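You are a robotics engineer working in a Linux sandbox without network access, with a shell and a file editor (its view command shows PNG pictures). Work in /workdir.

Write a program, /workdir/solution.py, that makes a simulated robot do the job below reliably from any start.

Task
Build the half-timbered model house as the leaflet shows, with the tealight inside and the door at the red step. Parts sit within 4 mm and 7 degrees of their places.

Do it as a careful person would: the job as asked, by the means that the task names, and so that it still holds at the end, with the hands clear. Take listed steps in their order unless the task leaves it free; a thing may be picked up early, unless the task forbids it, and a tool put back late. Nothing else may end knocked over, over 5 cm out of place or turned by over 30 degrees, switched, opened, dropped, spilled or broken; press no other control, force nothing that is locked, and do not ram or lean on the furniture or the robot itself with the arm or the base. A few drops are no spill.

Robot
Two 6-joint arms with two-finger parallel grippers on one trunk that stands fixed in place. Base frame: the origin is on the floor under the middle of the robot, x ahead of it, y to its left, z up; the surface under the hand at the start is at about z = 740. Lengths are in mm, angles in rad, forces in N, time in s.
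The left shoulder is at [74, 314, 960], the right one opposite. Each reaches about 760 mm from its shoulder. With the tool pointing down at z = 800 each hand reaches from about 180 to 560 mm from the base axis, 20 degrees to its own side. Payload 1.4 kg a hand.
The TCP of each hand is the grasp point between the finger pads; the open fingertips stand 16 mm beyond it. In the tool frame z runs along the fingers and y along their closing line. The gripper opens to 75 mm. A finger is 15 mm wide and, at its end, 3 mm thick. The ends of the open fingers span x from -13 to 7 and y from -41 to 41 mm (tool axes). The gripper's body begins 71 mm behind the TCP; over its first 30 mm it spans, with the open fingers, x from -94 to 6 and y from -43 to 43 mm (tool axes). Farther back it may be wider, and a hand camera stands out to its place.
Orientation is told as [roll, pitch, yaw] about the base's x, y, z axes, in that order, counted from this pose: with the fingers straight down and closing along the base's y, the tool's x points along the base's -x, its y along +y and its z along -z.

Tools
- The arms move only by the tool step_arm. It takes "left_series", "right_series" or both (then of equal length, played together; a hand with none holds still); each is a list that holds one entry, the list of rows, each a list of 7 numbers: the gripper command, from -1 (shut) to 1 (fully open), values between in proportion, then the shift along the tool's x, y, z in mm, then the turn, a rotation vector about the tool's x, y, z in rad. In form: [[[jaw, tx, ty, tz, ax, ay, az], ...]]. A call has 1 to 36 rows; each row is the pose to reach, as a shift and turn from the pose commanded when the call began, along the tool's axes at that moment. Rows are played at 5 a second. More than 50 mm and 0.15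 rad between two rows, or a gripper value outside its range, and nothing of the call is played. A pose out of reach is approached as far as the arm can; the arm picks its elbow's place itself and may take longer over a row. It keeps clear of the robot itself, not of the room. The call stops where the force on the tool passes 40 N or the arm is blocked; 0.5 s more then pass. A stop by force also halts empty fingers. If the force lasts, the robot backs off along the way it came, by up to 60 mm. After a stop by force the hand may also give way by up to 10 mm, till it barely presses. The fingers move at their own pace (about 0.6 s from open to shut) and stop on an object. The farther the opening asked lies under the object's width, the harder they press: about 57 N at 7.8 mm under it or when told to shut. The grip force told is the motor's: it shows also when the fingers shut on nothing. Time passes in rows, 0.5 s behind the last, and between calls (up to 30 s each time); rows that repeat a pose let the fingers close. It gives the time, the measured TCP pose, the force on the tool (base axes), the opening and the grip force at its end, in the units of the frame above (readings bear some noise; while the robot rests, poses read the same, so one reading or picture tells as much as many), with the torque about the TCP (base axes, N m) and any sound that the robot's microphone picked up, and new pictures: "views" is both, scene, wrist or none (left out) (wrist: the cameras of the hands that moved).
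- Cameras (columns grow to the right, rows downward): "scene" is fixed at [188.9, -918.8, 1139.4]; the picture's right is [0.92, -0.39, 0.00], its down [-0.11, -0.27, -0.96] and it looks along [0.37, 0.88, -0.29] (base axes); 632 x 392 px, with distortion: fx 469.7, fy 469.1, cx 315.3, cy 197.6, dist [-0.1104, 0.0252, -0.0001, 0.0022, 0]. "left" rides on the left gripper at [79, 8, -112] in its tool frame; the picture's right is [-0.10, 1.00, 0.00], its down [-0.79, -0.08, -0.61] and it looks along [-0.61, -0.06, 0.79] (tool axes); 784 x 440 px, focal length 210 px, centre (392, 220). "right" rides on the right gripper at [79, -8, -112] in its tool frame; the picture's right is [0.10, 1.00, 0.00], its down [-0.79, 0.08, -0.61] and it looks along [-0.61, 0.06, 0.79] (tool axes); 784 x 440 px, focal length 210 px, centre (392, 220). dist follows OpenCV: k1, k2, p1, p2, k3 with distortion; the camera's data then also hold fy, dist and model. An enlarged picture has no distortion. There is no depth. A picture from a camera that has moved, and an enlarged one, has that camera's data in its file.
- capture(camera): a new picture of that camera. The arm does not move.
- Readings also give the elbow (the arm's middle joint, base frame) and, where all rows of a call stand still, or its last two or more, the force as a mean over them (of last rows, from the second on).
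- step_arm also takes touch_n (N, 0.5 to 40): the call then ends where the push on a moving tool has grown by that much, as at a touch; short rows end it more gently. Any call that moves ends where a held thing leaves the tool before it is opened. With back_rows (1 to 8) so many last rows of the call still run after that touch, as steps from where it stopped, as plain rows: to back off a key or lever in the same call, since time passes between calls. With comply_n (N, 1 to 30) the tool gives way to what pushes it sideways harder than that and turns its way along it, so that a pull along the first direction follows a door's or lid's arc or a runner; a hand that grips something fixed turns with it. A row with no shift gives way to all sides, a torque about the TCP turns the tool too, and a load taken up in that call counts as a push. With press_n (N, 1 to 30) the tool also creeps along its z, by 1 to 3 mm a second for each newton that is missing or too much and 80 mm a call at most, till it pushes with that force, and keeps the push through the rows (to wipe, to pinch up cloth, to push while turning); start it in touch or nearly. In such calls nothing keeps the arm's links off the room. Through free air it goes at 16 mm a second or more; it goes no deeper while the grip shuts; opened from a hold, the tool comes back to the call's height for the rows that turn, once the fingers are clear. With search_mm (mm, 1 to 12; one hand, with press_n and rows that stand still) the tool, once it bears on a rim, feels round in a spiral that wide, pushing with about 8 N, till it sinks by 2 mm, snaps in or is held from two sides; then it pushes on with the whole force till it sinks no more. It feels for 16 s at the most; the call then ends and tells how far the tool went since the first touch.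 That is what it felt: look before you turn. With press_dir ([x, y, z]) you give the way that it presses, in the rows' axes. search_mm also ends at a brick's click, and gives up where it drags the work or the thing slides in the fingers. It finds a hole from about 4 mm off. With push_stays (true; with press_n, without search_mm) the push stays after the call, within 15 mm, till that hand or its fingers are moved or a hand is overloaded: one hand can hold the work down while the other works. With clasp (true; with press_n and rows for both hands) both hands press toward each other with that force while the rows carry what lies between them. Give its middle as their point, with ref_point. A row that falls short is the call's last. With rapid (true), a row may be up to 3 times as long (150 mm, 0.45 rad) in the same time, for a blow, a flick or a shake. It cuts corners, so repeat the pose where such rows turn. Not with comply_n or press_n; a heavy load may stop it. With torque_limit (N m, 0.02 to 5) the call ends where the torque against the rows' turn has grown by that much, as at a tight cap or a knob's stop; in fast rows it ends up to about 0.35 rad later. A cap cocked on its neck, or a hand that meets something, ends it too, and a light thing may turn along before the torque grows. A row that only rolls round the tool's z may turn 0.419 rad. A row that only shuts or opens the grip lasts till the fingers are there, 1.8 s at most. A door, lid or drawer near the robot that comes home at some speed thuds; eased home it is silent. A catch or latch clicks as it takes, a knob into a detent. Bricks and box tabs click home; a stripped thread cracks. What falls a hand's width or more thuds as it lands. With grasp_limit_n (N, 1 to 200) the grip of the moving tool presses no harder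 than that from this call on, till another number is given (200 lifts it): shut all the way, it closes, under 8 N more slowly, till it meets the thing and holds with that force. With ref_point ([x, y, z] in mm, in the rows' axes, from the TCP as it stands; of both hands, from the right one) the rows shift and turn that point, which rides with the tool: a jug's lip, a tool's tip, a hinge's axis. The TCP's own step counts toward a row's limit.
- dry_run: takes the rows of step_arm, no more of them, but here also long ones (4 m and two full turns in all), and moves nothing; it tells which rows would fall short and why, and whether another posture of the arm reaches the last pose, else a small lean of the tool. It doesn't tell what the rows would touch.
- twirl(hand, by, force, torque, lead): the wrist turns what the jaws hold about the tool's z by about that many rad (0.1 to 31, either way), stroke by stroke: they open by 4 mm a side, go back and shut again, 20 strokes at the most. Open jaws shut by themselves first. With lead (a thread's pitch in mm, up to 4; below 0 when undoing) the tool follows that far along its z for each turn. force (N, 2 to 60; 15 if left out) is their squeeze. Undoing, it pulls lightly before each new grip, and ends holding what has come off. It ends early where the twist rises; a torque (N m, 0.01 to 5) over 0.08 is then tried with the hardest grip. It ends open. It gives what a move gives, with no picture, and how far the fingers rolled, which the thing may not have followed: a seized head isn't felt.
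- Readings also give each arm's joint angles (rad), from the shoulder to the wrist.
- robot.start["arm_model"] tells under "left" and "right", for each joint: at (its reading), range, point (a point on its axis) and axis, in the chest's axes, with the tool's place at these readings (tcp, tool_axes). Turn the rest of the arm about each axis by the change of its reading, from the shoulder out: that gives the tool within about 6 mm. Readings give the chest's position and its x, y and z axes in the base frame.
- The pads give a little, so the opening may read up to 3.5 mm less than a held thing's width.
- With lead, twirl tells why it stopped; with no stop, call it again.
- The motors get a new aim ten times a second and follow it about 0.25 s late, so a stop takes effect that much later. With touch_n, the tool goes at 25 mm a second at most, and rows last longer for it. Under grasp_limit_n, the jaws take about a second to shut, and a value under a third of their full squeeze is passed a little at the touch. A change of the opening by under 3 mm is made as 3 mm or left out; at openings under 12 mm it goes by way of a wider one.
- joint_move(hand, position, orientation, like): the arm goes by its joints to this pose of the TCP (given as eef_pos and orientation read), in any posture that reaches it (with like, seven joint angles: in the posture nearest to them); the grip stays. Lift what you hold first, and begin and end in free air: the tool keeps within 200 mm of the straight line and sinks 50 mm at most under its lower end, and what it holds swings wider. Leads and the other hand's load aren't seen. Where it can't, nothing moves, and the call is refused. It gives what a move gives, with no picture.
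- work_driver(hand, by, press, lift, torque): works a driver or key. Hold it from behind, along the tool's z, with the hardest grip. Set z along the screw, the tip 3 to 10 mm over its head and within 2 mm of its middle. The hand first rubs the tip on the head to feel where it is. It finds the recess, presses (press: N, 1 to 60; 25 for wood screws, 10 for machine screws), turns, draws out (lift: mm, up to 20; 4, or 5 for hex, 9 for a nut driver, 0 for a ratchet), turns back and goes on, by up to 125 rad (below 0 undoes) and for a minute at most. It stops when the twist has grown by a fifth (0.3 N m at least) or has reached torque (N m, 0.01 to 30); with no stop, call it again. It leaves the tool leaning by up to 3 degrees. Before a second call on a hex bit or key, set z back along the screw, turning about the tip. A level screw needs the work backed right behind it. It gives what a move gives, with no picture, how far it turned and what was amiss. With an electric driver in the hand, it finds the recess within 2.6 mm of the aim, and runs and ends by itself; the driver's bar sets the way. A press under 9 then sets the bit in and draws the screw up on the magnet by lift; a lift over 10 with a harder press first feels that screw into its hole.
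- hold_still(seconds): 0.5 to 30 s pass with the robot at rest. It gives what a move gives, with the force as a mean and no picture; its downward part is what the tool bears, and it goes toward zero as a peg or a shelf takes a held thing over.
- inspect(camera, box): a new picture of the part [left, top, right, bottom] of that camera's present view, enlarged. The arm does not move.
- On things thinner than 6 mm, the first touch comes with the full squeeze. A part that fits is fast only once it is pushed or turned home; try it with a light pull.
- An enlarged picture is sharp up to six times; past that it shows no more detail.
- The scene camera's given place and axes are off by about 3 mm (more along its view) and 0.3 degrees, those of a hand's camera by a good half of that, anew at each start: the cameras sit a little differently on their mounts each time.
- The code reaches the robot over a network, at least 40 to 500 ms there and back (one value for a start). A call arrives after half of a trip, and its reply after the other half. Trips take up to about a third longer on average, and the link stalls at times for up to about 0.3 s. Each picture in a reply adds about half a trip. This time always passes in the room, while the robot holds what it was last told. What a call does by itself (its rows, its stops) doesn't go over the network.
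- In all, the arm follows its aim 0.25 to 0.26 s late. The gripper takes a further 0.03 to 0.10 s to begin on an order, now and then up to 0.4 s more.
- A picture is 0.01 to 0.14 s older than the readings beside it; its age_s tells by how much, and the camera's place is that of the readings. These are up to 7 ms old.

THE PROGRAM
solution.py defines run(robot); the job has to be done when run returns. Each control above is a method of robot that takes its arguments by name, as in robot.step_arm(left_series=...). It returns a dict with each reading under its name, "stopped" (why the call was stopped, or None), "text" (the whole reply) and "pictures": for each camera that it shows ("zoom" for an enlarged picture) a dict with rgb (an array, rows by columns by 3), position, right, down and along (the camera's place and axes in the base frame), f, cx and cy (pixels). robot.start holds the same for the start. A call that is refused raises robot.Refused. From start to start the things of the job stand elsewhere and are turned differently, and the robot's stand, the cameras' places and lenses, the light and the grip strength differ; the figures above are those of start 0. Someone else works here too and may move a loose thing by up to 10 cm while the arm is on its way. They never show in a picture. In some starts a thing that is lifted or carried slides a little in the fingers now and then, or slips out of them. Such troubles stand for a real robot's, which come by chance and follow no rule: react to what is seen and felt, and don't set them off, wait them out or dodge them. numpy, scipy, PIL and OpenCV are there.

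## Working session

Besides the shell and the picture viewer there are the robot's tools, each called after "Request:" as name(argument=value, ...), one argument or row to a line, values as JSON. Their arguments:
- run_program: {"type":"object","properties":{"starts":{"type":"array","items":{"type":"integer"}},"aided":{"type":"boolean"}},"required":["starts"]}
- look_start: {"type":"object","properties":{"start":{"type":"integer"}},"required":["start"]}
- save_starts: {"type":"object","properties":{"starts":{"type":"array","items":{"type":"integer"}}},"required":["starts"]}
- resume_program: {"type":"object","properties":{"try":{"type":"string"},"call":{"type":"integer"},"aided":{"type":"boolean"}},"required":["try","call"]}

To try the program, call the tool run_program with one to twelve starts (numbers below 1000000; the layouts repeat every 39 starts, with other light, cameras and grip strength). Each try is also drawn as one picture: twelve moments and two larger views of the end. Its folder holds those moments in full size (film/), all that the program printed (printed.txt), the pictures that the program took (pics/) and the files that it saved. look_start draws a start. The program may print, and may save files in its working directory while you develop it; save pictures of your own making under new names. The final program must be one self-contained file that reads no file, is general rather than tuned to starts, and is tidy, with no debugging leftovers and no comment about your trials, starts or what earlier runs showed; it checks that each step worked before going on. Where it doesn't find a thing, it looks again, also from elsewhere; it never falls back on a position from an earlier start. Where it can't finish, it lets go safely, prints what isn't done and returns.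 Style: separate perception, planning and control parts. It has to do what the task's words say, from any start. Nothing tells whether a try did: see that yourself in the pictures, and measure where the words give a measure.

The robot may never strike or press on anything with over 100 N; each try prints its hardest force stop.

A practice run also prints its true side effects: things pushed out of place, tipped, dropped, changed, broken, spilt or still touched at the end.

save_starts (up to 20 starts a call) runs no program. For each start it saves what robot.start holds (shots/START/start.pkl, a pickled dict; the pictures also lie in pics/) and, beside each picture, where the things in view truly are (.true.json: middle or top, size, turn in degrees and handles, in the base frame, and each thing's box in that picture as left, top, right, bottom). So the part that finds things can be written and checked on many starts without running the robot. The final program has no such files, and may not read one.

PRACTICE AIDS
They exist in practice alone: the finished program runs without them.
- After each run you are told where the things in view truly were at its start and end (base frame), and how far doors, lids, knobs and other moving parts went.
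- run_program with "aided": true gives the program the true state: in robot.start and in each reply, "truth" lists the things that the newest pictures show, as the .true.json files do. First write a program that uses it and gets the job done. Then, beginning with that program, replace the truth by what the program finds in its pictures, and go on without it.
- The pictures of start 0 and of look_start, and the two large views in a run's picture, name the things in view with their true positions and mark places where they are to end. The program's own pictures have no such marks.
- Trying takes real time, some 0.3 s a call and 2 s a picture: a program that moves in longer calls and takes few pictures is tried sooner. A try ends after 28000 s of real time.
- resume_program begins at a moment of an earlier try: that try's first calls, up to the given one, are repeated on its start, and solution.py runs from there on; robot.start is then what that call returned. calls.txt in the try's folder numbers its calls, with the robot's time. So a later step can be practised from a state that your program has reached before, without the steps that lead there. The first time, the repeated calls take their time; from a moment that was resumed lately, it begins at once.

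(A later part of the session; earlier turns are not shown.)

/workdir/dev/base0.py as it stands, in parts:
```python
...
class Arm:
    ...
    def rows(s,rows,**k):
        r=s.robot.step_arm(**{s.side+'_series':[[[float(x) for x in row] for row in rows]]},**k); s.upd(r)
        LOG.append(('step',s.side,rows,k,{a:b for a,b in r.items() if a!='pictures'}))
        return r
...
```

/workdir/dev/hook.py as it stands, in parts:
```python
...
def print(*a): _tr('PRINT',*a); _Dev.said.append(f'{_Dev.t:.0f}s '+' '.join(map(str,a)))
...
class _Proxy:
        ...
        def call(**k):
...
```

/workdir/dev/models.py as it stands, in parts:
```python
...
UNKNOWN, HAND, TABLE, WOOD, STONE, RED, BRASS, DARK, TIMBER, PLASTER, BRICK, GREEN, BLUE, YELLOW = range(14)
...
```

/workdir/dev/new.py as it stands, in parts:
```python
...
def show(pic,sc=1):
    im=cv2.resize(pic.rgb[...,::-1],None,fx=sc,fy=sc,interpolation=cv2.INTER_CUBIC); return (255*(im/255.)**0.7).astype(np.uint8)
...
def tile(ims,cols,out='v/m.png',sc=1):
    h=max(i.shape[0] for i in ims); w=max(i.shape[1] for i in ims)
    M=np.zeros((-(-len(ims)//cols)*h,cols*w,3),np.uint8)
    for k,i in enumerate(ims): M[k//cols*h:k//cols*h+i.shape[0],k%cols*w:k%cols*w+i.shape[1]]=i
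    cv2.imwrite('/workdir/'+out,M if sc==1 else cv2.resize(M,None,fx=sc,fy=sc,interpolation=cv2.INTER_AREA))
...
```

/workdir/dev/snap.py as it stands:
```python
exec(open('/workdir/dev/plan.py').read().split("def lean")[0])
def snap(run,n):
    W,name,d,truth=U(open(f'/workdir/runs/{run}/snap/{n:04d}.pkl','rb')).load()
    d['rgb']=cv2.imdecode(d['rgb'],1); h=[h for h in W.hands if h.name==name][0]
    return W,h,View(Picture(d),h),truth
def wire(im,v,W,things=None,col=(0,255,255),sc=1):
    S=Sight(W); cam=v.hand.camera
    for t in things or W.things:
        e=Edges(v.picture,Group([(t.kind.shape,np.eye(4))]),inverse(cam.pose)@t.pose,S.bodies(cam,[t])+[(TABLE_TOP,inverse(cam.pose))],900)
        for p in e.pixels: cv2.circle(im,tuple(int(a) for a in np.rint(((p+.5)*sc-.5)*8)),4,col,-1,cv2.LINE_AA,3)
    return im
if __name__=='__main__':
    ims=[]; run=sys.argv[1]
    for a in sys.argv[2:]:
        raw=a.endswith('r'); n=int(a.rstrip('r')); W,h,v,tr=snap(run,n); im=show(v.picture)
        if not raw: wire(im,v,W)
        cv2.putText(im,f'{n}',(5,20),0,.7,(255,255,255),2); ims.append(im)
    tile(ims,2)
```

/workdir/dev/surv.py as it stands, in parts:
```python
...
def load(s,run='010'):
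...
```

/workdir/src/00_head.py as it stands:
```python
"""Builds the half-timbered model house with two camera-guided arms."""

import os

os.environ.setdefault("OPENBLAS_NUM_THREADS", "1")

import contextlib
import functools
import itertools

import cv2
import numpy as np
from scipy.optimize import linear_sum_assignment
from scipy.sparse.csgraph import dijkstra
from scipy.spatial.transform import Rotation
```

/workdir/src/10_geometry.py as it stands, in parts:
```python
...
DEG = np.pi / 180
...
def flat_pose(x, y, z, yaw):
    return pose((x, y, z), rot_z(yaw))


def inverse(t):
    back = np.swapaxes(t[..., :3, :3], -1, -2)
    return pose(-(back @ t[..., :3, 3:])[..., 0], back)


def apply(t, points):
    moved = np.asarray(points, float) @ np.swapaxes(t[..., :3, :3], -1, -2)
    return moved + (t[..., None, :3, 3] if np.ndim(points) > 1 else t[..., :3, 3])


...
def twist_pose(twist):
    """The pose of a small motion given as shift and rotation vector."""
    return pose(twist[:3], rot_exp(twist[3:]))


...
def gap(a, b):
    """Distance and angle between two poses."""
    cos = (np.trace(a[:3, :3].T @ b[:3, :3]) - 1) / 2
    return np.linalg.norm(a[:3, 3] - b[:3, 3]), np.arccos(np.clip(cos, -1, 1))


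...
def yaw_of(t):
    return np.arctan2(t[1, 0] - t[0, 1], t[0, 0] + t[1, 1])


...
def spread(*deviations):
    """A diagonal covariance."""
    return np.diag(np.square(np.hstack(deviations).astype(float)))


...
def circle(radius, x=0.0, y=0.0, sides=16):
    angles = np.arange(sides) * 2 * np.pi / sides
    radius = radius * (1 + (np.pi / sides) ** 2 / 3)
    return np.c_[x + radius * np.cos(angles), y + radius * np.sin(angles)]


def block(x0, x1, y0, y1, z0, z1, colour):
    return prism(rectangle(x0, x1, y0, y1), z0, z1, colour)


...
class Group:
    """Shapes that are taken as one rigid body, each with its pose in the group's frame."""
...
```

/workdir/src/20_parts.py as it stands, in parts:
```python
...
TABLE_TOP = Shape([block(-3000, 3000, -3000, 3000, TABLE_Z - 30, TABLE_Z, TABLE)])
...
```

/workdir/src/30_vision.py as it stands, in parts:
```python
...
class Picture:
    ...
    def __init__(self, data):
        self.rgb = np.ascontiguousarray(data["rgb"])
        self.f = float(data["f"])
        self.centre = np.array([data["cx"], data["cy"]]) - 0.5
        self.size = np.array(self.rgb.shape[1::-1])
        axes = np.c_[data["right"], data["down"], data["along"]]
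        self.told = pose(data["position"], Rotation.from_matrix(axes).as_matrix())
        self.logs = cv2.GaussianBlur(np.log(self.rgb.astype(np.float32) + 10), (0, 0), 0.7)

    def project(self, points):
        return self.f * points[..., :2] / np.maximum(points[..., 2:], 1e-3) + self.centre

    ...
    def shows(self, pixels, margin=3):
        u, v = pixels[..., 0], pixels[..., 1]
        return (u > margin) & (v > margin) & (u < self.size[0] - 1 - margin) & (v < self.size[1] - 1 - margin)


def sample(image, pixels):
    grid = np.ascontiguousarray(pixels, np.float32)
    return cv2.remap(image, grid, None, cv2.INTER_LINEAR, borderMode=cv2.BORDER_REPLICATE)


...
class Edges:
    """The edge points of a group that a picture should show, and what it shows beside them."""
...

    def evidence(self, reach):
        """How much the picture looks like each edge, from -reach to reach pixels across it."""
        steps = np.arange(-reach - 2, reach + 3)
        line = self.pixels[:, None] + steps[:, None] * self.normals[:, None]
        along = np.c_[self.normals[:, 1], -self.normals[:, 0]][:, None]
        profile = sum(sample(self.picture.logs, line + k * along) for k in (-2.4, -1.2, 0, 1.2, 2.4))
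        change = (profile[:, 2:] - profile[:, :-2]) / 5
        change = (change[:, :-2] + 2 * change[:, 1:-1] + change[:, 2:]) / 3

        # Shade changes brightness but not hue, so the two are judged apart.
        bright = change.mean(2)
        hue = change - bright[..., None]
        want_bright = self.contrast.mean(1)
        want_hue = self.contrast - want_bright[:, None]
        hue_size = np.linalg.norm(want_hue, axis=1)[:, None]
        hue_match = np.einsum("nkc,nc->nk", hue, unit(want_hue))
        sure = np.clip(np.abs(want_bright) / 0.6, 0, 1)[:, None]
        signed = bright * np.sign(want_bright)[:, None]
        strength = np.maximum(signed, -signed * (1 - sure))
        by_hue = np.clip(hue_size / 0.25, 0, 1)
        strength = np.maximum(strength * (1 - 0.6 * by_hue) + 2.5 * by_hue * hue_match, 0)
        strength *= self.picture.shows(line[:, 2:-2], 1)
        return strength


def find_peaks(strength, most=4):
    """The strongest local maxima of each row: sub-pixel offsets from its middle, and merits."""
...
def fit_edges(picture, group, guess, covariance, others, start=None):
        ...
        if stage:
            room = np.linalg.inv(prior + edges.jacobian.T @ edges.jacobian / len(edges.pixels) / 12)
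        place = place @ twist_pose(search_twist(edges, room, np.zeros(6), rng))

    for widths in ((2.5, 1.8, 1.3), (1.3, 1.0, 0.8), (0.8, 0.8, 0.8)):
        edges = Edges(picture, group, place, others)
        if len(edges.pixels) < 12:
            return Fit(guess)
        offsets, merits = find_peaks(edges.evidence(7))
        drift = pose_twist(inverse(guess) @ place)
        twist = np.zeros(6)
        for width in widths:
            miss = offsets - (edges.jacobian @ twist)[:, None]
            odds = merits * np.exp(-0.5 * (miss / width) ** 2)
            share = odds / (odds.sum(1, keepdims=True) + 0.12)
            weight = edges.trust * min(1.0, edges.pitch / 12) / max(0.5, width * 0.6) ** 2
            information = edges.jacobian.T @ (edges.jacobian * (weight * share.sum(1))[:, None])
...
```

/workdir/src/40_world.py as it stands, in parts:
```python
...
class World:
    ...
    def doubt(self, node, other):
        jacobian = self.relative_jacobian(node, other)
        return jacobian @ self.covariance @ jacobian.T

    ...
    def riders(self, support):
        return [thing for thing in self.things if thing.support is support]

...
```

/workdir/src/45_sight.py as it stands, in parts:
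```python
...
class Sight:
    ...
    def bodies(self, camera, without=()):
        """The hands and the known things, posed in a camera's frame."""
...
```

```bash
cd /workdir && cat dev/lib.py dev/models.py; cut -c1-200 runs/013_start12/trace.txt | head -70
```

```text
import sys,pickle
np_=__import__('numpy'); np_.set_printoptions(suppress=True,linewidth=180,precision=3)
for f in ('src/00_head.py','dev/geometry_old.py','dev/models.py','dev/vision_old.py'): exec(compile(open('/workdir/'+f).read(),f,'exec'))
TABLE_SHAPE=Shape([block(-2000,2000,-2000,2000,-30,0,TABLE)])
def draw(pic,fit,sc=1,im=None):
    if im is None: im=cv2.resize(pic.rgb[...,::-1],None,fx=sc,fy=sc,interpolation=cv2.INTER_CUBIC); im=(255*(im/255.)**0.7).astype(np.uint8)
    e=fit.edges if hasattr(fit,'edges') else fit
    if e is None: return im
    m=getattr(e,'match',np.ones(len(e.pixels)))
    for p,k in zip(e.pixels,m):
        cv2.circle(im,tuple(int(v) for v in np.rint(((p+.5)*sc-.5)*8)),6,(0,255,0) if k>.5 else (255,0,255),-1,cv2.LINE_AA,3)
    return im
def tile(ims,cols,out='v/m.png'):
    h=max(i.shape[0] for i in ims); w=max(i.shape[1] for i in ims)
    M=np.zeros((-(-len(ims)//cols)*h,cols*w,3),np.uint8)
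    for k,i in enumerate(ims): M[k//cols*h:k//cols*h+i.shape[0],k%cols*w:k%cols*w+i.shape[1]]=i
    cv2.imwrite('/workdir/'+out,M)
def campri(g,t=6,r=2.5):
    A=adjoint(inverse(g)); return A@spread([t]*3,[r*DEG]*3)@A.T
def dims(name,obs,free,widths=(5,4,3,3,2,2,1.5,1.2,1,1,.8,.8),show=True):
    """obs: list of [pic, place, carried(list), others]"""
    P=PAR[name]; build=globals()[name]; n=len(free)
    for w in widths:
        sh=build(); dC=[(build(**{k:P[k]+.01}).corners-sh.corners)/.01 for k in free]
        H=np.zeros((n+6*len(obs),)*2); b=np.zeros(len(H)); H[:n,:n]+=np.eye(n)*.05; E=[]
        for i,o in enumerate(obs):
            pic,pl,car,oth=o[:4]
            e=Edges(pic,sh,pl,[(s,pl@t) for s,t in car]+oth,count=1200); off,mer=find_peaks(e.evidence(int(3*w+4)))
            odds=mer*np.exp(-.5*(off/w)**2); shr=odds/(odds.sum(1,keepdims=True)+.12)
            a,c,s=e.rows[:,13].astype(int),e.rows[:,14].astype(int),e.rows[:,15:16]
            J=np.zeros((len(a),len(H))); J[:,n+6*i:n+6*i+6]=e.jacobian
            for k in range(n): J[:,k]=((dC[k][a]*(1-s)+dC[k][c]*s)*e.gradient).sum(1)
            wt=e.trust*.25
            H+=J.T@(J*(wt*shr.sum(1))[:,None]); b+=J.T@(wt*(shr*off).sum(1)); e.match=shr.sum(1); E.append(e)
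            H[n+6*i:n+6*i+6,n+6*i:n+6*i+6]+=np.linalg.inv(o[4] if len(o)>4 else spread([10]*3,[.1]*3))
        x=np.linalg.solve(H,b)
        for k in range(n): P[free[k]]+=x[k]
        for i,o in enumerate(obs): o[1]=o[1]@twist_pose(x[n+6*i:n+6*i+6])
    sd=np.sqrt(np.diag(np.linalg.inv(H)))
    print(name,', '.join(f'{k}={P[k]:.2f}({sd[i]:.2f})' for i,k in enumerate(free)),'match',[round(e.match.mean(),2) for e in E])
    return [draw(o[0],e) for o,e in zip(obs,E)]
def rectify(pic,place,o,u,v,ur,vr,sc=6,grid=10):
    U,V=np.meshgrid(np.arange(ur[0],ur[1],1/sc),np.arange(vr[1],vr[0],-1/sc))
    P=np.array(o,float)+U[...,None]*np.array(u,float)+V[...,None]*np.array(v,float)
    im=cv2.remap(pic.rgb[...,::-1],pic.project(apply(place,P)).astype('f4'),None,cv2.INTER_CUBIC); im=(255*(im/255.)**0.6).astype(np.uint8)
    for a in range(int(np.ceil(ur[0]/grid))*grid,int(ur[1]),grid):
        x=int((a-ur[0])*sc); im[::4,x]=(255,255,0); cv2.putText(im,str(a),(x+1,10),0,.35,(0,255,255))
    for a in range(int(np.ceil((vr[0]+.5)/grid))*grid,int(vr[1]),grid):
        y=int((vr[1]-a)*sc); im[y,::4]=(255,255,0); cv2.putText(im,str(a),(1,y-1),0,.35,(0,255,255))
    return im
TB=[(TABLE_SHAPE,np.eye(4))]
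def frames(q,sg):
    O=[];A=[]
    R=rot_z(sg*q[0]); p=np.array([60,-300.*sg,960]); O.append(p);A.append(UP*sg); p=p+R@[20,0,0]
    O.append(p);A.append(R[:,1]); R=R@rot_y(q[1]); p=p+R@[0,0,264]
    O.append(p);A.append(R[:,1]); R=R@rot_y(q[2]); p=p+R@[-60,0,245]
    O.append(p);A.append(R[:,1]); R=R@rot_y(q[3]+.0058); p=p+R@[0,0,73.5]
    O.append(p);A.append(R[:,0]*sg); R=R@rot_x(sg*(q[4]-np.pi/2)); O.append(p);A.append(R[:,2]*sg); R=R@rot_z(sg*q[5])
    return np.array(O),np.array(A),pose(p+R@[44,0,166.8],R)
CAL0={'right':np.array([1.35,-4.28,5.44,-3.71,1.62,-0.64,1.7,-2.7,1.9,2.92,0.97,-0.21,-1.91,-0.2,0.02,-0.02]),'left':np.array([-0.23,0.28,1.67,-0.42,-0.79,-0.58,-0.06,-1.57,1.53,-0.5,0.2,1.95,-4.64,0.03,-0.11,-0.09])}
def corr0(side,q):
    x=CAL0[side]; sg=1 if side=='right' else -1
    O,A,T=frames(q,sg); com=apply(T,[-44,0,-110])
    tq=np.array([np.cross(com-O[i],-UP)@A[i] for i in range(6)])/300
    return frames(q+x[:6]*DEG+np.r_[0,x[6:10],0]*tq*DEG,sg)[2]@inverse(T)
def cam0(l,pic):
    x=CAL0[l['side']]; return corr0(l['side'],l['q'])@pic.told@twist_pose(np.r_[x[10:13],x[13:16]*DEG])
COLOURS = {
    "unknown": (0, 0, 0), "hand": (30, 30, 30), "table": (70, 86, 64), "wood": (150, 115, 76),
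    "stone": (82, 77, 71), "red": (108, 40, 31), "brass": (110, 78, 20), "dark": (14, 11, 9),
    "timber": (52, 37, 29), "plaster": (135, 130, 118), "brick": (104, 62, 45),
    "green": (40, 80, 55), "blue": (38, 67, 117), "yellow": (157, 137, 71),
}
UNKNOWN, HAND, TABLE, WOOD, STONE, RED, BRASS, DARK, TIMBER, PLASTER, BRICK, GREEN, BLUE, YELLOW = range(14)
PAR={}
def param(**d):
    def deco(f):
        PAR[f.__name__]=d
        return lambda **k: Shape(f(**{**PAR[f.__name__],**k}))
    return deco
SOCK=[(x,y) for x in(-75,0,75) for y in (-45,45)]
@param(sx=105,sy=75,sz=12,bx=85,by=55,bz=24,h=5.6,px=75,py=45,s0=-57,s1=-18,sy1=73,stz=20,ro=24,ri=21,rz=28)
def plinth(sx,sy,sz,bx,by,bz,h,px,py,s0,s1,sy1,stz,ro,ri,rz):
    S=[block(-sx,sx,-sy,sy,0,sz,STONE),block(-bx,bx,-by,by,sz,bz,WOOD),block(s0,s1,-sy1,-by,sz,stz,RED)]
    S+=[block(x-h,x+h,y-h,y+h,bz-.3,bz+.02,DARK) for x in(-px,0,px) for y in(-py,py)]
    o,i=circle(ro,sides=20),circle(ri,sides=20)
    S+=[prism([o[k-1],o[k],i[k],i[k-1]],bz,rz,BRASS) for k in range(20)]
    return S
@param(X=85,Y=55,H=15,ix=65,iy=35,m=10,r=4.6,px=75,py=45)
def frame(X,Y,H,ix,iy,m,r,px,py):
    S=[block(-X,X,iy,Y,0,H,TIMBER),block(-X,X,-Y,-iy,0,H,TIMBER)]+[block(a,b,-iy,iy,0,H,TIMBER) for a,b in((-X,-ix),(-m,m),(ix,X))]
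    return S+[prism(circle(r,x,y),H-.3,H+.02,DARK) for x in(-px,0,px) for y in(-py,py)]
@param(X=10,Y=80,H=12,t=5,y0=72,y1=9,z1=64,hy=17,hz=74,hz2=66,s0=70,s1=76,sz=20,s2=80,sz2=16)
def gable(X,Y,H,t,y0,y1,z1,hy,hz,hz2,s0,s1,sz,s2,sz2):
    S=[block(-X,X,-Y,Y,0,H,TIMBER),prism([(-y0,H),(y0,H),(y1,z1),(-y1,z1)],-t,t,PLASTER,0)]
    return S
def moved(S,T):
    n=[len(s.corners)//2 for s in S]
    return [Solid(apply(T,s.corners[:k]),apply(T,s.corners[k:]),s.colour) for s,k in zip(S,n)]
def post_solids(corner,a,H,gw,gd,r,top,ch,chz):
    c=a-gd
    if corner: S=[block(-a,c,-a,c,0,H,TIMBER),block(c,a,-a,-gw,0,H,TIMBER),block(-a,-gw,c,a,0,H,TIMBER),block(gw,a,gw,a,0,H,TIMBER)]
    else: S=[block(-c,c,-gw,gw,0,H,TIMBER),block(-a,a,gw,a,0,H,TIMBER),block(-a,a,-a,-gw,0,H,TIMBER)]
    return S+[prism(circle(r),H,H+top-chz,WOOD),taper(circle(r),circle(r-ch),H+top-chz,H+top,WOOD)]
ORI=[0,-1,0,-1,0,-1]
@param(X=76,Y=50,Z=18,px=52,py=26,a=10,H=78,gw=3.6,gd=5,r=4,t1=24,t2=12,ch=1.3,chz=2)
def postrack(X,Y,Z,px,py,a,H,gw,gd,r,t1,t2,ch,chz):
    S=[block(-X,X,-Y,Y,0,Z,WOOD)]
    for k,(x,y) in enumerate([(-px,py),(0,py),(px,py),(-px,-py),(0,-py),(px,-py)]):
        S+=moved(post_solids(k<4,a,H,gw,gd,r,t1 if k<4 else t2,ch,chz),flat_pose(x,y,Z,ORI[k]*np.pi/2))
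    return S
@param(X=108,Y=62,Z=18,px=54,py=46,w1=31,w2=38.5,t=3,top=81)
def panelrack(X,Y,Z,px,py,w1,w2,t,top):
    S=[block(-X,X,-Y,Y,0,Z,WOOD)]
    for x in(-px,px):
        for y,w,c in((-py,w1,PLASTER),(0,w1,PLASTER),(py,w2,BRICK)):
            S+=[block(x-w,x+w,y-t+.02,y+t-.02,4,top,WOOD),block(x-w+.02,x+w-.02,y-t,y+t,4,top-.02,c)]
    return S
@param(X=100,Y=42.5,t=5,w=13,y0=-24.5,a=30,b=39,wx=7.5,w0=7,w1=27)
def roof(X,Y,t,w,y0,a,b,wx,w0,w1):
    k=np.sqrt(.5)
    def P(x,u,v=0): return (x,y0+k*(u+v),t+k*(u-v))
    S=[block(-X,X,-Y,Y,0,t,RED),prism([P(0,0)[1:],P(0,a)[1:],P(0,a,a)[1:]],-w,w,PLASTER,0)]
    S+=[Solid([P(-w,a,.05),P(w,a,.05),P(0,b,.05)],[P(-w,a,a),P(w,a,a),P(0,b,b)],RED)]
    S+=[Solid([P(-w,a),P(w,a),P(0,b)],[P(-w,a,.05),P(w,a,.05),P(0,b,.05)],PLASTER)]
    def pane(x,u0,u1,d,c): return Solid([P(-x,u0,-d),P(x,u0,-d),P(x,u1,-d),P(-x,u1,-d)],[P(-x,u0,.2),P(x,u0,.2),P(x,u1,.2),P(-x,u1,.2)],c)
    return S+[pane(wx,w0,w1,.02,TIMBER)]
@param(X=100,Y=7,H=14,kx=70,kx2=70,ky=7,kz=8,p=4.5,ph=8,pc=1.2,pz=10)
def ridge(X,Y,H,kx,kx2,ky,kz,p,ph,pc,pz):
    return [block(-X,X,-Y,Y,0,H,TIMBER),taper(rectangle(-kx2,kx2,-ky,ky),rectangle(-kx,kx,-ky,ky),-kz,0,TIMBER),block(-p,p,-p,p,H,H+ph,WOOD),taper(rectangle(-p,p,-p,p),rectangle(pc-p,p-pc,pc-p,p-pc),H+ph,H+pz,WOOD)]
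@param(a=11,H=40,c=13,T=44)
def chimney(a,H,c,T): return [block(-a,a,-a,a,0,H,BRICK),block(-c,c,-c,c,H,T,STONE)]
@param(r=19,H=18,f0=2.8,f1=3.6,z1=23,f2=1,T=33)
def tealight(r,H,f0,f1,z1,f2,T): return [prism(circle(r,sides=32),0,H,PLASTER),taper(circle(f0,sides=12),circle(f1,sides=12),H,z1,BRASS),taper(circle(f1,sides=12),circle(f2,sides=12),z1,T,BRASS)]
   3.5 c2     travel left 2 [331 301 1014] w 75.1
   3.5 c3     view left zoom 1.6
   7.3 c5     travel right 2 [331 -300 1012] w 75.1
   7.3 c6     view right zoom 1.6
  10.2 c7     travel left 2 [428 302 1105] w 75.1
  10.2 c8     view left zoom 1.6
  13.1 c9     travel right 2 [429 -300 1103] w 75.1
  13.1 c10    view right zoom 1.6
  13.1 c10  SURVEY plinth(348,2,740 y-108) panel (452,257,740 y-93) post r(390,446,740 y-2) timber(446,-267,740 y179) roof h(632,-215,746 y-90) roof h(645,315,746 y-98) gable(360,-425,740 y97) gable(5
  13.1 c10  SLIDE right (348,2,740 y-108) (323,-1,740 y-176)
  25.0 c11    travel left 2 [382 383 971] w 75.1
  28.9 c12    travel right 2 [349 2 814] w 69.9
  28.9 c13    view right zoom 1.6
  28.9 c13      fit plinth q0.84 n799 [-2.6 -9.4 0.3][-0.8 1.7 0.2] 
  28.9 c13      fit plinth q0.84 n797 [-2.6 -9.4 0.3][-0.8 1.7 0.2] wide
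  31.8 c14    glide miss [0.7 -1.3 0.2] w 69.9
  31.8 c15    view right zoom 1.4
  31.8 c15      fit plinth q0.80 n794 [-0.9 -1.1 0.7][-0.2 0.3 0.1] 
  31.8 c15      fit plinth q0.80 n793 [-0.9 -1.1 0.7][-0.2 0.3 0.1] wide
  38.0 c17    settle miss [0.3 -0.3 2.0] [-0.2 -0.3 0.1] sag [1 3 2 -5 -6 -1]
  39.9 c18    press 4  F [-2.1, -4.1, 4.4] w 69.9
  41.9 c19    jaw 0 -> 45.4 grip 55.1
  51.5 c22    jaw 70 -> 70.5 grip 0.0
  53.4 c23    glide miss [1.6 1.0 -2.8] w 70.5
  53.4 c24    view right zoom 1.6
  53.4 c24      fit plinth q0.23 n832 [-5.4 -5.3 -1.5][-0.6 -0.2 4.9] 
  53.4 c24      fit plinth q0.23 n827 [-5.5 -5.1 -1.0][-0.4 0.4 6.7] wide
  53.4 c25    view right zoom 1.6
  53.4 c25      fit plinth q0.81 n842 [-0.9 -0.8 -0.4][-1.0 0.4 0.6] wide
  53.4 c25      fit plinth q0.73 n831 [0.9 0.9 -0.5][1.0 -0.5 0.6] wide
  53.4 c25  PRINT the plinth wasn't in its place
  53.4 c25  SLIDE left (333,-3,740 y-127) (325,30,740 y-178)
  59.6 c26    travel right 2 [344 -388 899] w 75.1
  63.3 c27    travel left 2 [333 -1 812] w 69.9
  63.3 c28    view left zoom 1.6
  63.3 c28      fit plinth q0.82 n907 [4.0 -0.8 -2.4][0.6 -1.1 -0.1] 
  63.3 c28      fit plinth q0.82 n907 [4.0 -0.8 -2.4][0.6 -1.1 -0.1] wide
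  66.3 c29    glide miss [1.0 0.2 0.4] w 69.9
  66.3 c30    view left zoom 1.5
  66.3 c30      fit plinth q0.77 n893 [1.3 1.0 0.2][0.2 -0.3 -0.0] 
  66.3 c30      fit plinth q0.77 n894 [1.3 1.0 0.2][0.2 -0.3 -0.0] wide
  69.6 c31    settle miss [-0.4 -0.3 0.7] [-0.2 0.1 -0.1] sag [0 2 -2 0 1 1]
  71.5 c32    press 4  F [-2.5, 2.8, 2.2] w 69.9
  73.5 c33    jaw 0 -> 44.3 grip 55.4
  81.7 c36    jaw 70 -> 70.5 grip 0.0
  83.5 c37    glide miss [-0.6 -1.0 -0.4] w 70.5
  83.5 c38    view left zoom 1.7
  83.5 c38      fit plinth q0.22 n917 [-5.5 -9.0 0.5][0.5 -1.2 -5.1] 
  83.5 c38      fit plinth q0.29 n906 [-6.0 -9.4 1.3][0.1 -0.4 13.9] wide
  83.5 c39    view left zoom 1.6
  83.5 c39      fit plinth q0.86 n902 [-3.1 -1.7 0.4][0.2 -0.3 -0.3] wide
  83.5 c39      fit plinth q0.79 n890 [3.1 1.9 0.4][-0.2 0.2 -0.3] wide
  83.5 c39  PRINT the plinth wasn't in its place
  83.5 c39  SLIDE left (331,12,740 y-146) (322,6,740 y-174)
  88.0 c40    travel right 2 [342 -339 989] w 75.1
  93.1 c41    travel left 2 [331 11 812] w 70.5
  93.1 c42    view left zoom 1.6
  93.1 c42      fit plinth q0.82 n829 [-3.0 0.9 -0.4][0.3 -0.4 0.1] 
  93.1 c42      fit plinth q0.82 n829 [-3.0 0.9 -0.4][0.3 -0.4 0.1] wide
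  95.8 c43    glide miss [-0.4 -1.0 1.3] w 70.5
  95.8 c44    view left zoom 1.5
  95.8 c44      fit plinth q0.81 n813 [0.5 0.1 -0.7][0.1 -0.2 -0.0] 
  95.8 c44      fit plinth q0.81 n813 [0.5 0.1 -0.7][0.1 -0.2 -0.0] wide
  99.2 c45    settle miss [-0.1 -1.5 0.7] [-0.2 0.0 -0.2] sag [-1 1 1 -1 2 2]
 101.2 c46    press 4  F [1.8, -2.4, 2.7] w 70.5
 102.6 c47    jaw 0 -> 45.6 grip 55.0
 108.8 c50    jaw 70 -> 69.7 grip 0.0
 110.6 c51    glide miss [1.3 1.2 -1.5] w 69.7
 110.6 c52    view left zoom 1.6
 110.6 c52      fit plinth q0.28 n847 [2.4 -0.6 1.2][0.6 0.4 0.5] 
```

```bash
cd /workdir && grep -v "fit\|view" runs/013_start15/trace.txt | cut -c1-170 | head -40; python3 - <<'E'
import pickle,numpy as np
for s,rng in ((12,range(17,24)),(15,range(17,24))):
  C=pickle.load(open(f'runs/013_start{s}/calls.pkl','rb'))
  for c in C:
    if c['n'] in rng and 'side' in c:
        r=c['reply']; n=c['side']; print(s,c['n'],len(c['args'][n+'_series'][0]),r[n+'_eef_pos'],r[n+'_orientation'],r[n+'_force'],r[n+'_moment'],r[n+'_width'],[ (t['centre'],t['yaw']) for t in r.get('truth',[])[:1]], np.round((c['command']-c['read'])*1e3))
E
```

```text
   3.1 c2     travel left 2 [330 301 1015] w 75.1
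   6.5 c5     travel right 2 [330 -299 1016] w 75.1
   8.9 c7     travel left 2 [430 301 1103] w 75.1
  11.2 c9     travel right 2 [430 -301 1104] w 75.1
  11.2 c10  SURVEY plinth(469,19,739 y-91) panel (500,251,740 y-88) post r(418,461,740 y7) timber(412,-229,740 y150) roof h(615,-219,746 y-90) roof h(650,307,746 y104) ga
  11.2 c10  SLIDE left (469,19,739 y-91) (427,3,739 y-77)
  22.1 c11    travel right 2 [400 -316 964] w 75.1
  26.9 c12    travel left 2 [469 20 814] w 69.9
  29.0 c14    glide miss [-0.1 1.6 2.6] w 69.9
  34.4 c17    settle miss [0.6 0.1 0.9] [-0.1 -0.5 -0.0] sag [0 8 -5 4 -3 0]
  36.0 c18    press 4  F [-2.7, 3.4, 2.9] w 69.9
  37.2 c19    jaw 0 -> 45.5 grip 59.4
  41.3 c22    jaw 70 -> 70.2 grip 0.0
  42.9 c23    glide miss [0.2 1.1 -4.6] w 70.2
  42.9 c24  PRINT the plinth has been moved
  42.9 c24  SLIDE left (462,16,740 y-89) (427,3,740 y-75)
  45.9 c25    travel left 2 [461 16 810] w 70.2
  48.1 c27    glide miss [-1.6 -1.1 -1.6] w 70.2
  50.8 c29    settle miss [0.5 0.0 0.7] [0.1 0.2 0.1] sag [0 5 2 -1 -3 -0]
  52.5 c30    press 4  F [2.3, -1.5, 4.6] w 70.2
  54.2 c31    jaw 0 -> 45.5 grip 60.3
  58.4 c34    jaw 70 -> 70.2 grip 0.0
  60.1 c35    glide miss [-0.1 1.9 -3.6] w 70.2
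  60.1 c36  PRINT the plinth has been moved
  60.1 c36  SLIDE left (458,14,740 y-88) (427,3,740 y-74)
  63.1 c37    travel left 2 [456 15 810] w 70.2
  65.3 c39    glide miss [-1.8 -0.5 -0.0] w 70.2
  68.1 c41    settle miss [0.0 -0.3 1.2] [-0.1 -0.2 -0.1] sag [0 8 -2 2 -3 0]
  69.8 c42    press 4  F [2.2, -1.7, 6.6] w 70.2
  71.0 c43    jaw 0 -> 45.5 grip 60.3
  75.0 c46    jaw 70 -> 70.2 grip 0.1
  76.8 c47    glide miss [-1.4 1.9 -4.5] w 70.2
  76.8 c48  PRINT the plinth has been moved
  76.8 c48  TAKE tealight left (608,66,740 y-10) cost 1.0 lean 30 slack 0 grip [0.0 0.0 19.0] cpu 16
  82.1 c49    travel left 3 [587 74 789] w 62.3
  84.3 c51    glide miss [-1.4 -2.3 -4.5] w 62.3
  89.1 c54    settle miss [-0.6 -0.2 -4.5] [0.2 0.5 -0.0] sag [-1 -8 10 -6 -3 -1]
  91.8 c55    jaw 0 -> 36.8 grip 9.0
  93.4 c56    glide miss [-1.3 1.1 -6.4] w 36.8
  93.4 c56  SET tealight (455,14,765 y-26) cost 0.7 
12 17 8 [339.2, 3.6, 783.0] [0.023, -0.019, 1.513] [-2.6, -2.8, 0.5] [0.01, -0.02, -0.02] 69.9 [([345.0, 2.0, 754.0], -108.0)] [ 0.  5.  2. -7. -9. -1.]
12 18 5 [338.5, 4.0, 782.1] [0.023, -0.021, 1.515] [-2.1, -4.1, 4.4] [0.03, -0.1, 0.04] 69.9 [([345.0, 2.0, 754.0], -108.0)] [ -2.  25.   6.  -9. -19.  -0.]
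12 19 2 [336.3, 3.6, 782.7] [0.033, -0.019, 1.524] [-1.3, -1.9, 5.0] [0.02, -0.01, 0.11] 45.4 [([344.0, 3.0, 754.0], -108.0)] [ -3.  26.   6. -18. -12.   8.]
12 20 31 [326.2, 6.9, 784.3] [0.03, 0.003, 0.375] [1.9, 1.7, 1.0] [-0.07, -0.04, 0.47] 44.6 [([338.0, 5.0, 754.0], -127.0)] [  0.   1.   9.  -5. -20.  59.]
12 21 1 [326.4, 6.6, 784.2] [0.028, 0.002, 0.379] [1.6, 0.9, 1.0] [-0.12, -0.08, -0.02] 44.6 [([338.0, 5.0, 754.0], -127.0)] [ 0.  3.  2. -5. -8.  3.]
12 22 2 [327.8, 4.5, 784.7] [0.024, 0.004, 0.377] [0.8, -0.2, -0.1] [-0.06, 0.02, 0.01] 70.5 [([338.0, 5.0, 754.0], -127.0)] [  5.   3.   4. -11. -11.   5.]
12 23 5 [329.4, 5.2, 827.4] [0.028, 0.005, 0.377] [1.2, 0.0, -0.1] [0.01, -0.03, 0.01] 70.5 [([338.0, 5.0, 754.0], -127.0)] [ 3. -7.  8. -1. -2.  2.]
15 17 8 [464.9, 16.1, 780.8] [0.021, -0.031, -2.265] [2.1, -1.7, 0.3] [0.0, -0.04, 0.02] 69.9 [([467.0, 19.0, 754.0], -91.0)] [  0.  12. -12.  11.  -5.   1.]
15 18 5 [463.7, 16.0, 779.6] [0.012, -0.035, -2.262] [-2.7, 3.4, 2.9] [-0.07, -0.08, -0.04] 69.9 [([467.0, 19.0, 754.0], -91.0)] [ -1.  27.   3.   3. -16.  -2.]
15 19 2 [463.2, 15.6, 779.9] [0.012, -0.033, -2.26] [-0.4, 0.7, 4.3] [0.06, 0.07, -0.03] 45.5 [([467.0, 19.0, 754.0], -91.0)] [ -2.  28.   3.   3. -18.  -6.]
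15 20 7 [452.9, 10.5, 782.4] [0.066, 0.026, -2.03] [10.3, -1.2, -2.6] [0.13, 0.12, -0.25] 44.4 [([462.0, 17.0, 754.0], -90.0)] [ 38.  -7.  23.  41. -87.  59.]
15 21 1 [456.1, 12.0, 781.8] [0.073, 0.035, -2.033] [-2.5, 2.6, 1.1] [0.08, 0.06, -0.07] 44.1 [([462.0, 17.0, 754.0], -90.0)] [  3.   5.  -5.  12. -13.   7.]
15 22 2 [455.3, 11.6, 783.2] [0.07, 0.03, -2.03] [0.4, 0.2, -0.2] [0.01, -0.03, -0.02] 70.2 [([462.0, 17.0, 754.0], -90.0)] [ 3.  7. -1.  4. -7.  4.]
15 23 5 [455.5, 12.7, 823.6] [0.059, 0.031, -2.03] [-0.1, -1.0, -0.1] [0.01, 0.01, -0.03] 70.2 [([462.0, 17.0, 754.0], -90.0)] [ 3. -7.  5. -1. -1.  3.]
```

```bash
cd /workdir
python3 - <<'E'
exec(open('dev/snap.py').read().split("if __name__")[0])
W,h,v,tr=snap('013_start14',46); a=show(v.picture,4)[60*4:160*4,400*4:640*4]
W,h,v,tr=snap('013_start14',49); b=show(v.picture,4)[60*4:160*4,400*4:640*4]
W,h,v,tr=snap('013_start14',57); c=show(v.picture,4)[60*4:160*4,420*4:680*4]
W,h,v,tr=snap('013_start14',48); d=show(v.picture,1)
W,h,v,tr=snap('013_start14',40); e=show(v.picture,1)
W,h,v,tr=snap('013_start14',24); f=show(v.picture,1)
tile([a,d,b,e,c,f],2,sc=.8)
E
```

```text
(no output)
```

View /workdir/v/m.png

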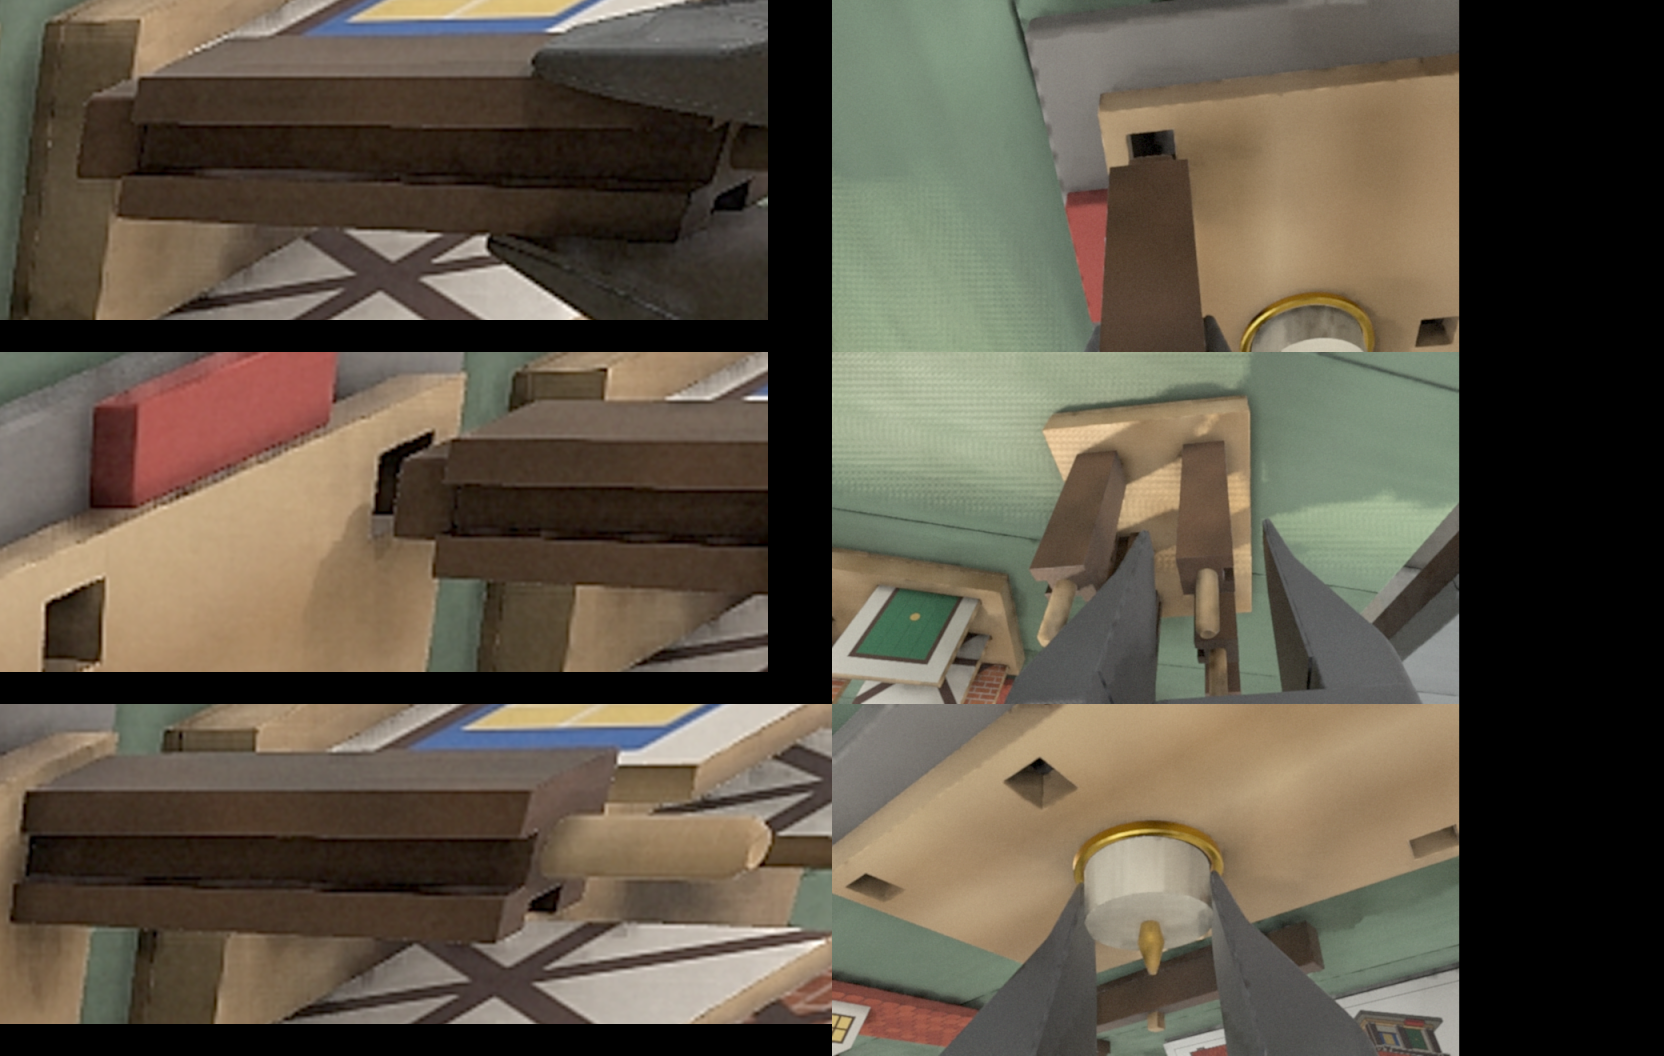

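```bash
cd /workdir && python3 - <<'E'
s=open('src/30_vision.py').read()
s=s.replace('''        self.logs = cv2.GaussianBlur(np.log(self.rgb.astype(np.float32) + 10), (0, 0), 0.7)
''','''        self.light = cv2.GaussianBlur(self.rgb.astype(np.float32) + 10, (0, 0), 0.7)
        self.logs = np.log(self.light)
''')
s=s.replace('''    def evidence(self, reach):
        """How much the picture looks like each edge, from -reach to reach pixels across it."""''','''    def evidence(self, reach, near=False):
        """How much the picture looks like each edge, from -reach to reach pixels across it."""''')
s=s.replace('''        profile = sum(sample(self.picture.logs, line + k * along) for k in (-2.4, -1.2, 0, 1.2, 2.4))
        change = (profile[:, 2:] - profile[:, :-2]) / 5
''','''        profile = sum(sample(self.picture.light, line + k * along) for k in (-2.4, -1.2, 0, 1.2, 2.4))
        # A logarithm draws an edge toward its dark side, so an edge that is near gets one fixed scale.
        profile = profile / profile[:, reach - 2:reach + 7].mean(1, keepdims=True) if near else np.log(profile)
        change = profile[:, 2:] - profile[:, :-2]
''')
s=s.replace("find_peaks(edges.evidence(7))","find_peaks(edges.evidence(7, True))")
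open('src/30_vision.py','w').write(s)
E
cat > dev/ba.py <<'E'
"""bundle adjustment of model sizes over snapshots. Template = src/20_parts.py with literals replaced by SUBS"""
exec(open('/workdir/dev/snap.py').read().split("if __name__")[0])
import re
def make(text,PV):
    g=dict(globals()); g['PV']=PV; exec(text,g); return g
def template(subs):
    text=open('/workdir/src/20_parts.py').read(); PV={}
    for old,new in subs:
        assert old in text,old
        def f(m): PV.setdefault(m[1],float(m[2]) if m[2] else None); return f"PV['{m[1]}']"
        text=text.replace(old,re.sub(r'\$(\w+)(?:=(-?[\d.]+\d|-?\d))?',f,new))
    return text,PV
def members(g,ob):
    K={k.name:k for k in g.values() if isinstance(k,g['Kind'])}; out=[(K[ob['kind']].shape,np.eye(4))]
    seats=[x for st in g['LEAFLET'] for x in st] if ob['kind']=='plinth' else g['RACKED'].get(K[ob['kind']],[])
    for name,pl in ob['riders']:
        c=[p@t for k,p in seats if k.depth==K[name].depth and (k.name==name or ob['kind']!='plinth') for t in (K[name].turns if ob['kind']=='plinth' else [flat_pose(0,0,0,a*np.pi/2) for a in range(4)])]
        out.append((K[name].shape,min(c,key=lambda p:gap(p,pl)[0]+30*gap(p,pl)[1])))
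    return out
def observations(runs,kinds,least=.5,step=1):
    out=[]
    for run in runs:
        for f in sorted(glob.glob(f'/workdir/runs/{run}/snap/*.pkl'))[4::step]:
            W,h,v,tr=snap(f.split('/')[-3],int(f[-8:-4])); S=Sight(W); cam=h.camera
            for t in W.things:
                if t.kind.name in kinds and not isinstance(t.support,Thing):
                    c=apply(inverse(cam.pose)@t.pose,t.kind.shape.middle)
                    if c[2]<30 or not v.picture.shows(v.picture.project(c),-30) or v.picture.f/np.linalg.norm(c)<1.4: continue
                    fit=S.fit(v,t,W.doubt(t,cam)+spread([2]*3,[2*DEG]*3))
                    if fit.quality>least and fit.count>150:
                        out.append(dict(kind=t.kind.name,pic=v.picture,place=fit.place,riders=[(r.kind.name,r.place) for r in W.riders(t)],others=S.bodies(cam,[t]+W.riders(t))+[(TABLE_TOP,inverse(cam.pose))],tag=f.split('/')[-3][4:]+h.name[0]+f[-7:-4]))
                        del v.picture.logs; v.picture.logs=None
    return out
def adjust(obs,subs,widths=(2.5,2,1.5,1.2,1,1),near=True,bias=True,prior=.5):
    text,PV=template(subs); names=list(PV); n=len(names); beta=0
    for w in widths:
        g=make(text,PV); gs=[make(text,{**PV,k:PV[k]+.01}) for k in names]; H=np.eye(n+1)*prior; b=np.zeros(n+1); cache={}; back=[]; ms=[]
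        for ob in obs:
            key=(ob['kind'],tuple((a,tuple(np.round(p[:3].ravel()*[1,1,1,.1]*3).round())) if 0 else (a,tuple(np.round(p[:2,3]/10)),round(yaw_of(p)/1.5708)) for a,p in ob['riders']))
            if key not in cache:
                mem=members(g,ob); G=Group(mem); dC=np.array([(Group(members(x,ob)).corners-G.corners)/.01 for x in gs]); ab=[]; o=0
                for sh,_ in mem:
                    for so in sh.solids: ab+=[(o+e[0],o+e[1]) for e in so.edges]; o+=len(so.corners)
                cache[key]=G,dC,np.array(ab)
            G,dC,ab=cache[key]; e=Edges(ob['pic'],G,ob['place'],ob['others'],700)
            A,B=G.corners[ab[:,0]],G.corners[ab[:,1]]; D=B-A; L=(D*D).sum(1)+1e-9; X=e.rows[:,:3]
            t=np.clip((X@D.T-(A*D).sum(1))/L,0,1); d=(X*X).sum(1)[:,None]-2*X@A.T+(A*A).sum(1)-2*t*(X@D.T-(A*D).sum(1))+t*t*L; k=d.argmin(1); t=t[np.arange(len(k)),k][:,None]
            Jp=np.c_[((dC[:,ab[k,0]]*(1-t)+dC[:,ab[k,1]]*t)*e.gradient).sum(2).T,e.contrast.mean(1)*bias]
            off,mer=find_peaks(e.evidence(int(3*w+4),near)); off=off-beta*Jp[:,-1:]; odds=mer*np.exp(-.5*(off/w)**2); sh=odds/(odds.sum(1,keepdims=True)+.12)
            J=np.c_[Jp,e.jacobian]; wt=e.trust*.1; Hh=J.T@(J*(wt*sh.sum(1))[:,None]); bb=J.T@(wt*(sh*off).sum(1)); Hh[n+1:,n+1:]+=np.linalg.inv(spread([5]*3,[.05]*3))
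            Hi=np.linalg.inv(Hh[n+1:,n+1:]); C=Hh[:n+1,n+1:]; H+=Hh[:n+1,:n+1]-C@Hi@C.T; b+=bb[:n+1]-C@Hi@bb[n+1:]; back.append((Hi,C,bb[n+1:])); e.match=sh.sum(1); ob['edges']=e; ms.append(odds.max(1).mean())
        x=np.linalg.solve(H,b)*1.3
        for k,nm in enumerate(names): PV[nm]+=x[k]
        beta+=x[-1]
        for ob,(Hi,C,bb) in zip(obs,back): ob['place']=ob['place']@twist_pose(Hi@(bb*1.3-C.T@x))
    sd=np.sqrt(np.diag(np.linalg.inv(H)))
    print(len(obs),'views',', '.join(f'{k}={PV[k]:.2f}({sd[i]:.2f})' for i,k in enumerate(names)),f'bias {beta:.2f}({sd[-1]:.2f}) match {np.mean(ms):.3f}',flush=True)
    return PV
E
cat > /tmp/b1.py <<'E'
exec(open('/workdir/dev/ba.py').read())
obs=observations(['013_start1[345]'],['plinth','corner post'],step=1)
subs=[("BOARD_Z = 25.0","BOARD_Z = $bz=25"),("block(-105, 105, -75, 75, 0, 12.5, STONE), block(-88.6, 88.6, -58.5, 58.5, 12.5,","block(-$sx=105, $sx, -$sy=75, $sy, 0, $sz=12.5, STONE), block(-$bx=88.6, $bx, -$by=58.5, $by, $sz,"),
("block(-60.5, -15, -73.3, -58.5, 12.5, 21.5, RED)","block(-$s0=60.5, -$s1=15, -$s2=73.3, -$by, $sz, $s3=21.5, RED)"),("circle(23.1, sides=14), circle(19.7","circle($ro=23.1, sides=14), circle($ri=19.7"),("BOARD_Z, 28, BRASS) for","BOARD_Z, $rz=28, BRASS) for"),("5.55","$h=5.55"),
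("17.8","$th=17.8"),("circle(19, sides=32)","circle($tr=19, sides=32)"),("(-10, 6, -10, 6), (6, 10, -10, -3.6), (-10, -3.6, 6, 10), (3.6, 10, 3.6, 10)","(-$a=10, $c=6, -$a, $c), ($c, $a, -$a, -$gw=3.6), (-$a, -$gw, $c, $a), ($gw, $a, $gw, $a)"),
("tenon = block(-5, 5, -5, 5, -10, 0, WOOD)","tenon = block(-$tn=5, $tn, -$tn, $tn, -$tl=10, 0, TIMBER)"),("top = 78 + peg","top = $top=104"),("0, 78, TIMBER) for sides","0, $H=78, TIMBER) for sides"),("circle(4, sides=12), 78,","circle(4, sides=12), $H,"),("circle(4, sides=12)","circle($pr=4, sides=12)"),("circle(2.7, sides=12)","circle($pr2=2.7, sides=12)")]
import copy
for near in (False,True): adjust([dict(o) for o in obs],subs,near=near)
E
time python3 /tmp/b1.py
```

```text
136 views bz=24.19(0.08), sx=104.41(0.04), sy=74.54(0.03), sz=12.32(0.09), bx=87.95(0.03), by=58.07(0.02), s0=59.95(0.06), s1=15.15(0.07), s2=73.04(0.04), s3=21.10(0.10), ro=22.84(0.02), ri=19.86(0.04), rz=27.76(0.10), h=6.58(0.03), th=18.30(0.09), tr=19.03(0.04), a=10.06(0.02), c=6.65(0.14), gw=3.50(0.08), tn=5.83(0.06), tl=10.35(0.18), top=102.71(0.20), H=78.19(0.09), pr=3.64(0.03), pr2=2.62(0.19) bias -1.18(0.04) match 0.552
136 views bz=23.95(0.08), sx=104.46(0.04), sy=74.55(0.03), sz=11.93(0.09), bx=87.93(0.03), by=58.01(0.02), s0=59.78(0.06), s1=15.22(0.07), s2=72.84(0.04), s3=20.47(0.10), ro=22.71(0.02), ri=19.97(0.04), rz=27.23(0.10), h=6.38(0.03), th=18.31(0.09), tr=19.06(0.04), a=9.88(0.02), c=6.42(0.14), gw=3.70(0.08), tn=5.72(0.06), tl=10.81(0.18), top=102.67(0.19), H=77.96(0.09), pr=3.80(0.03), pr2=2.70(0.17) bias 0.08(0.04) match 0.550
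real	1m11.073s
user	1m6.427s
sys	0m4.575s
```

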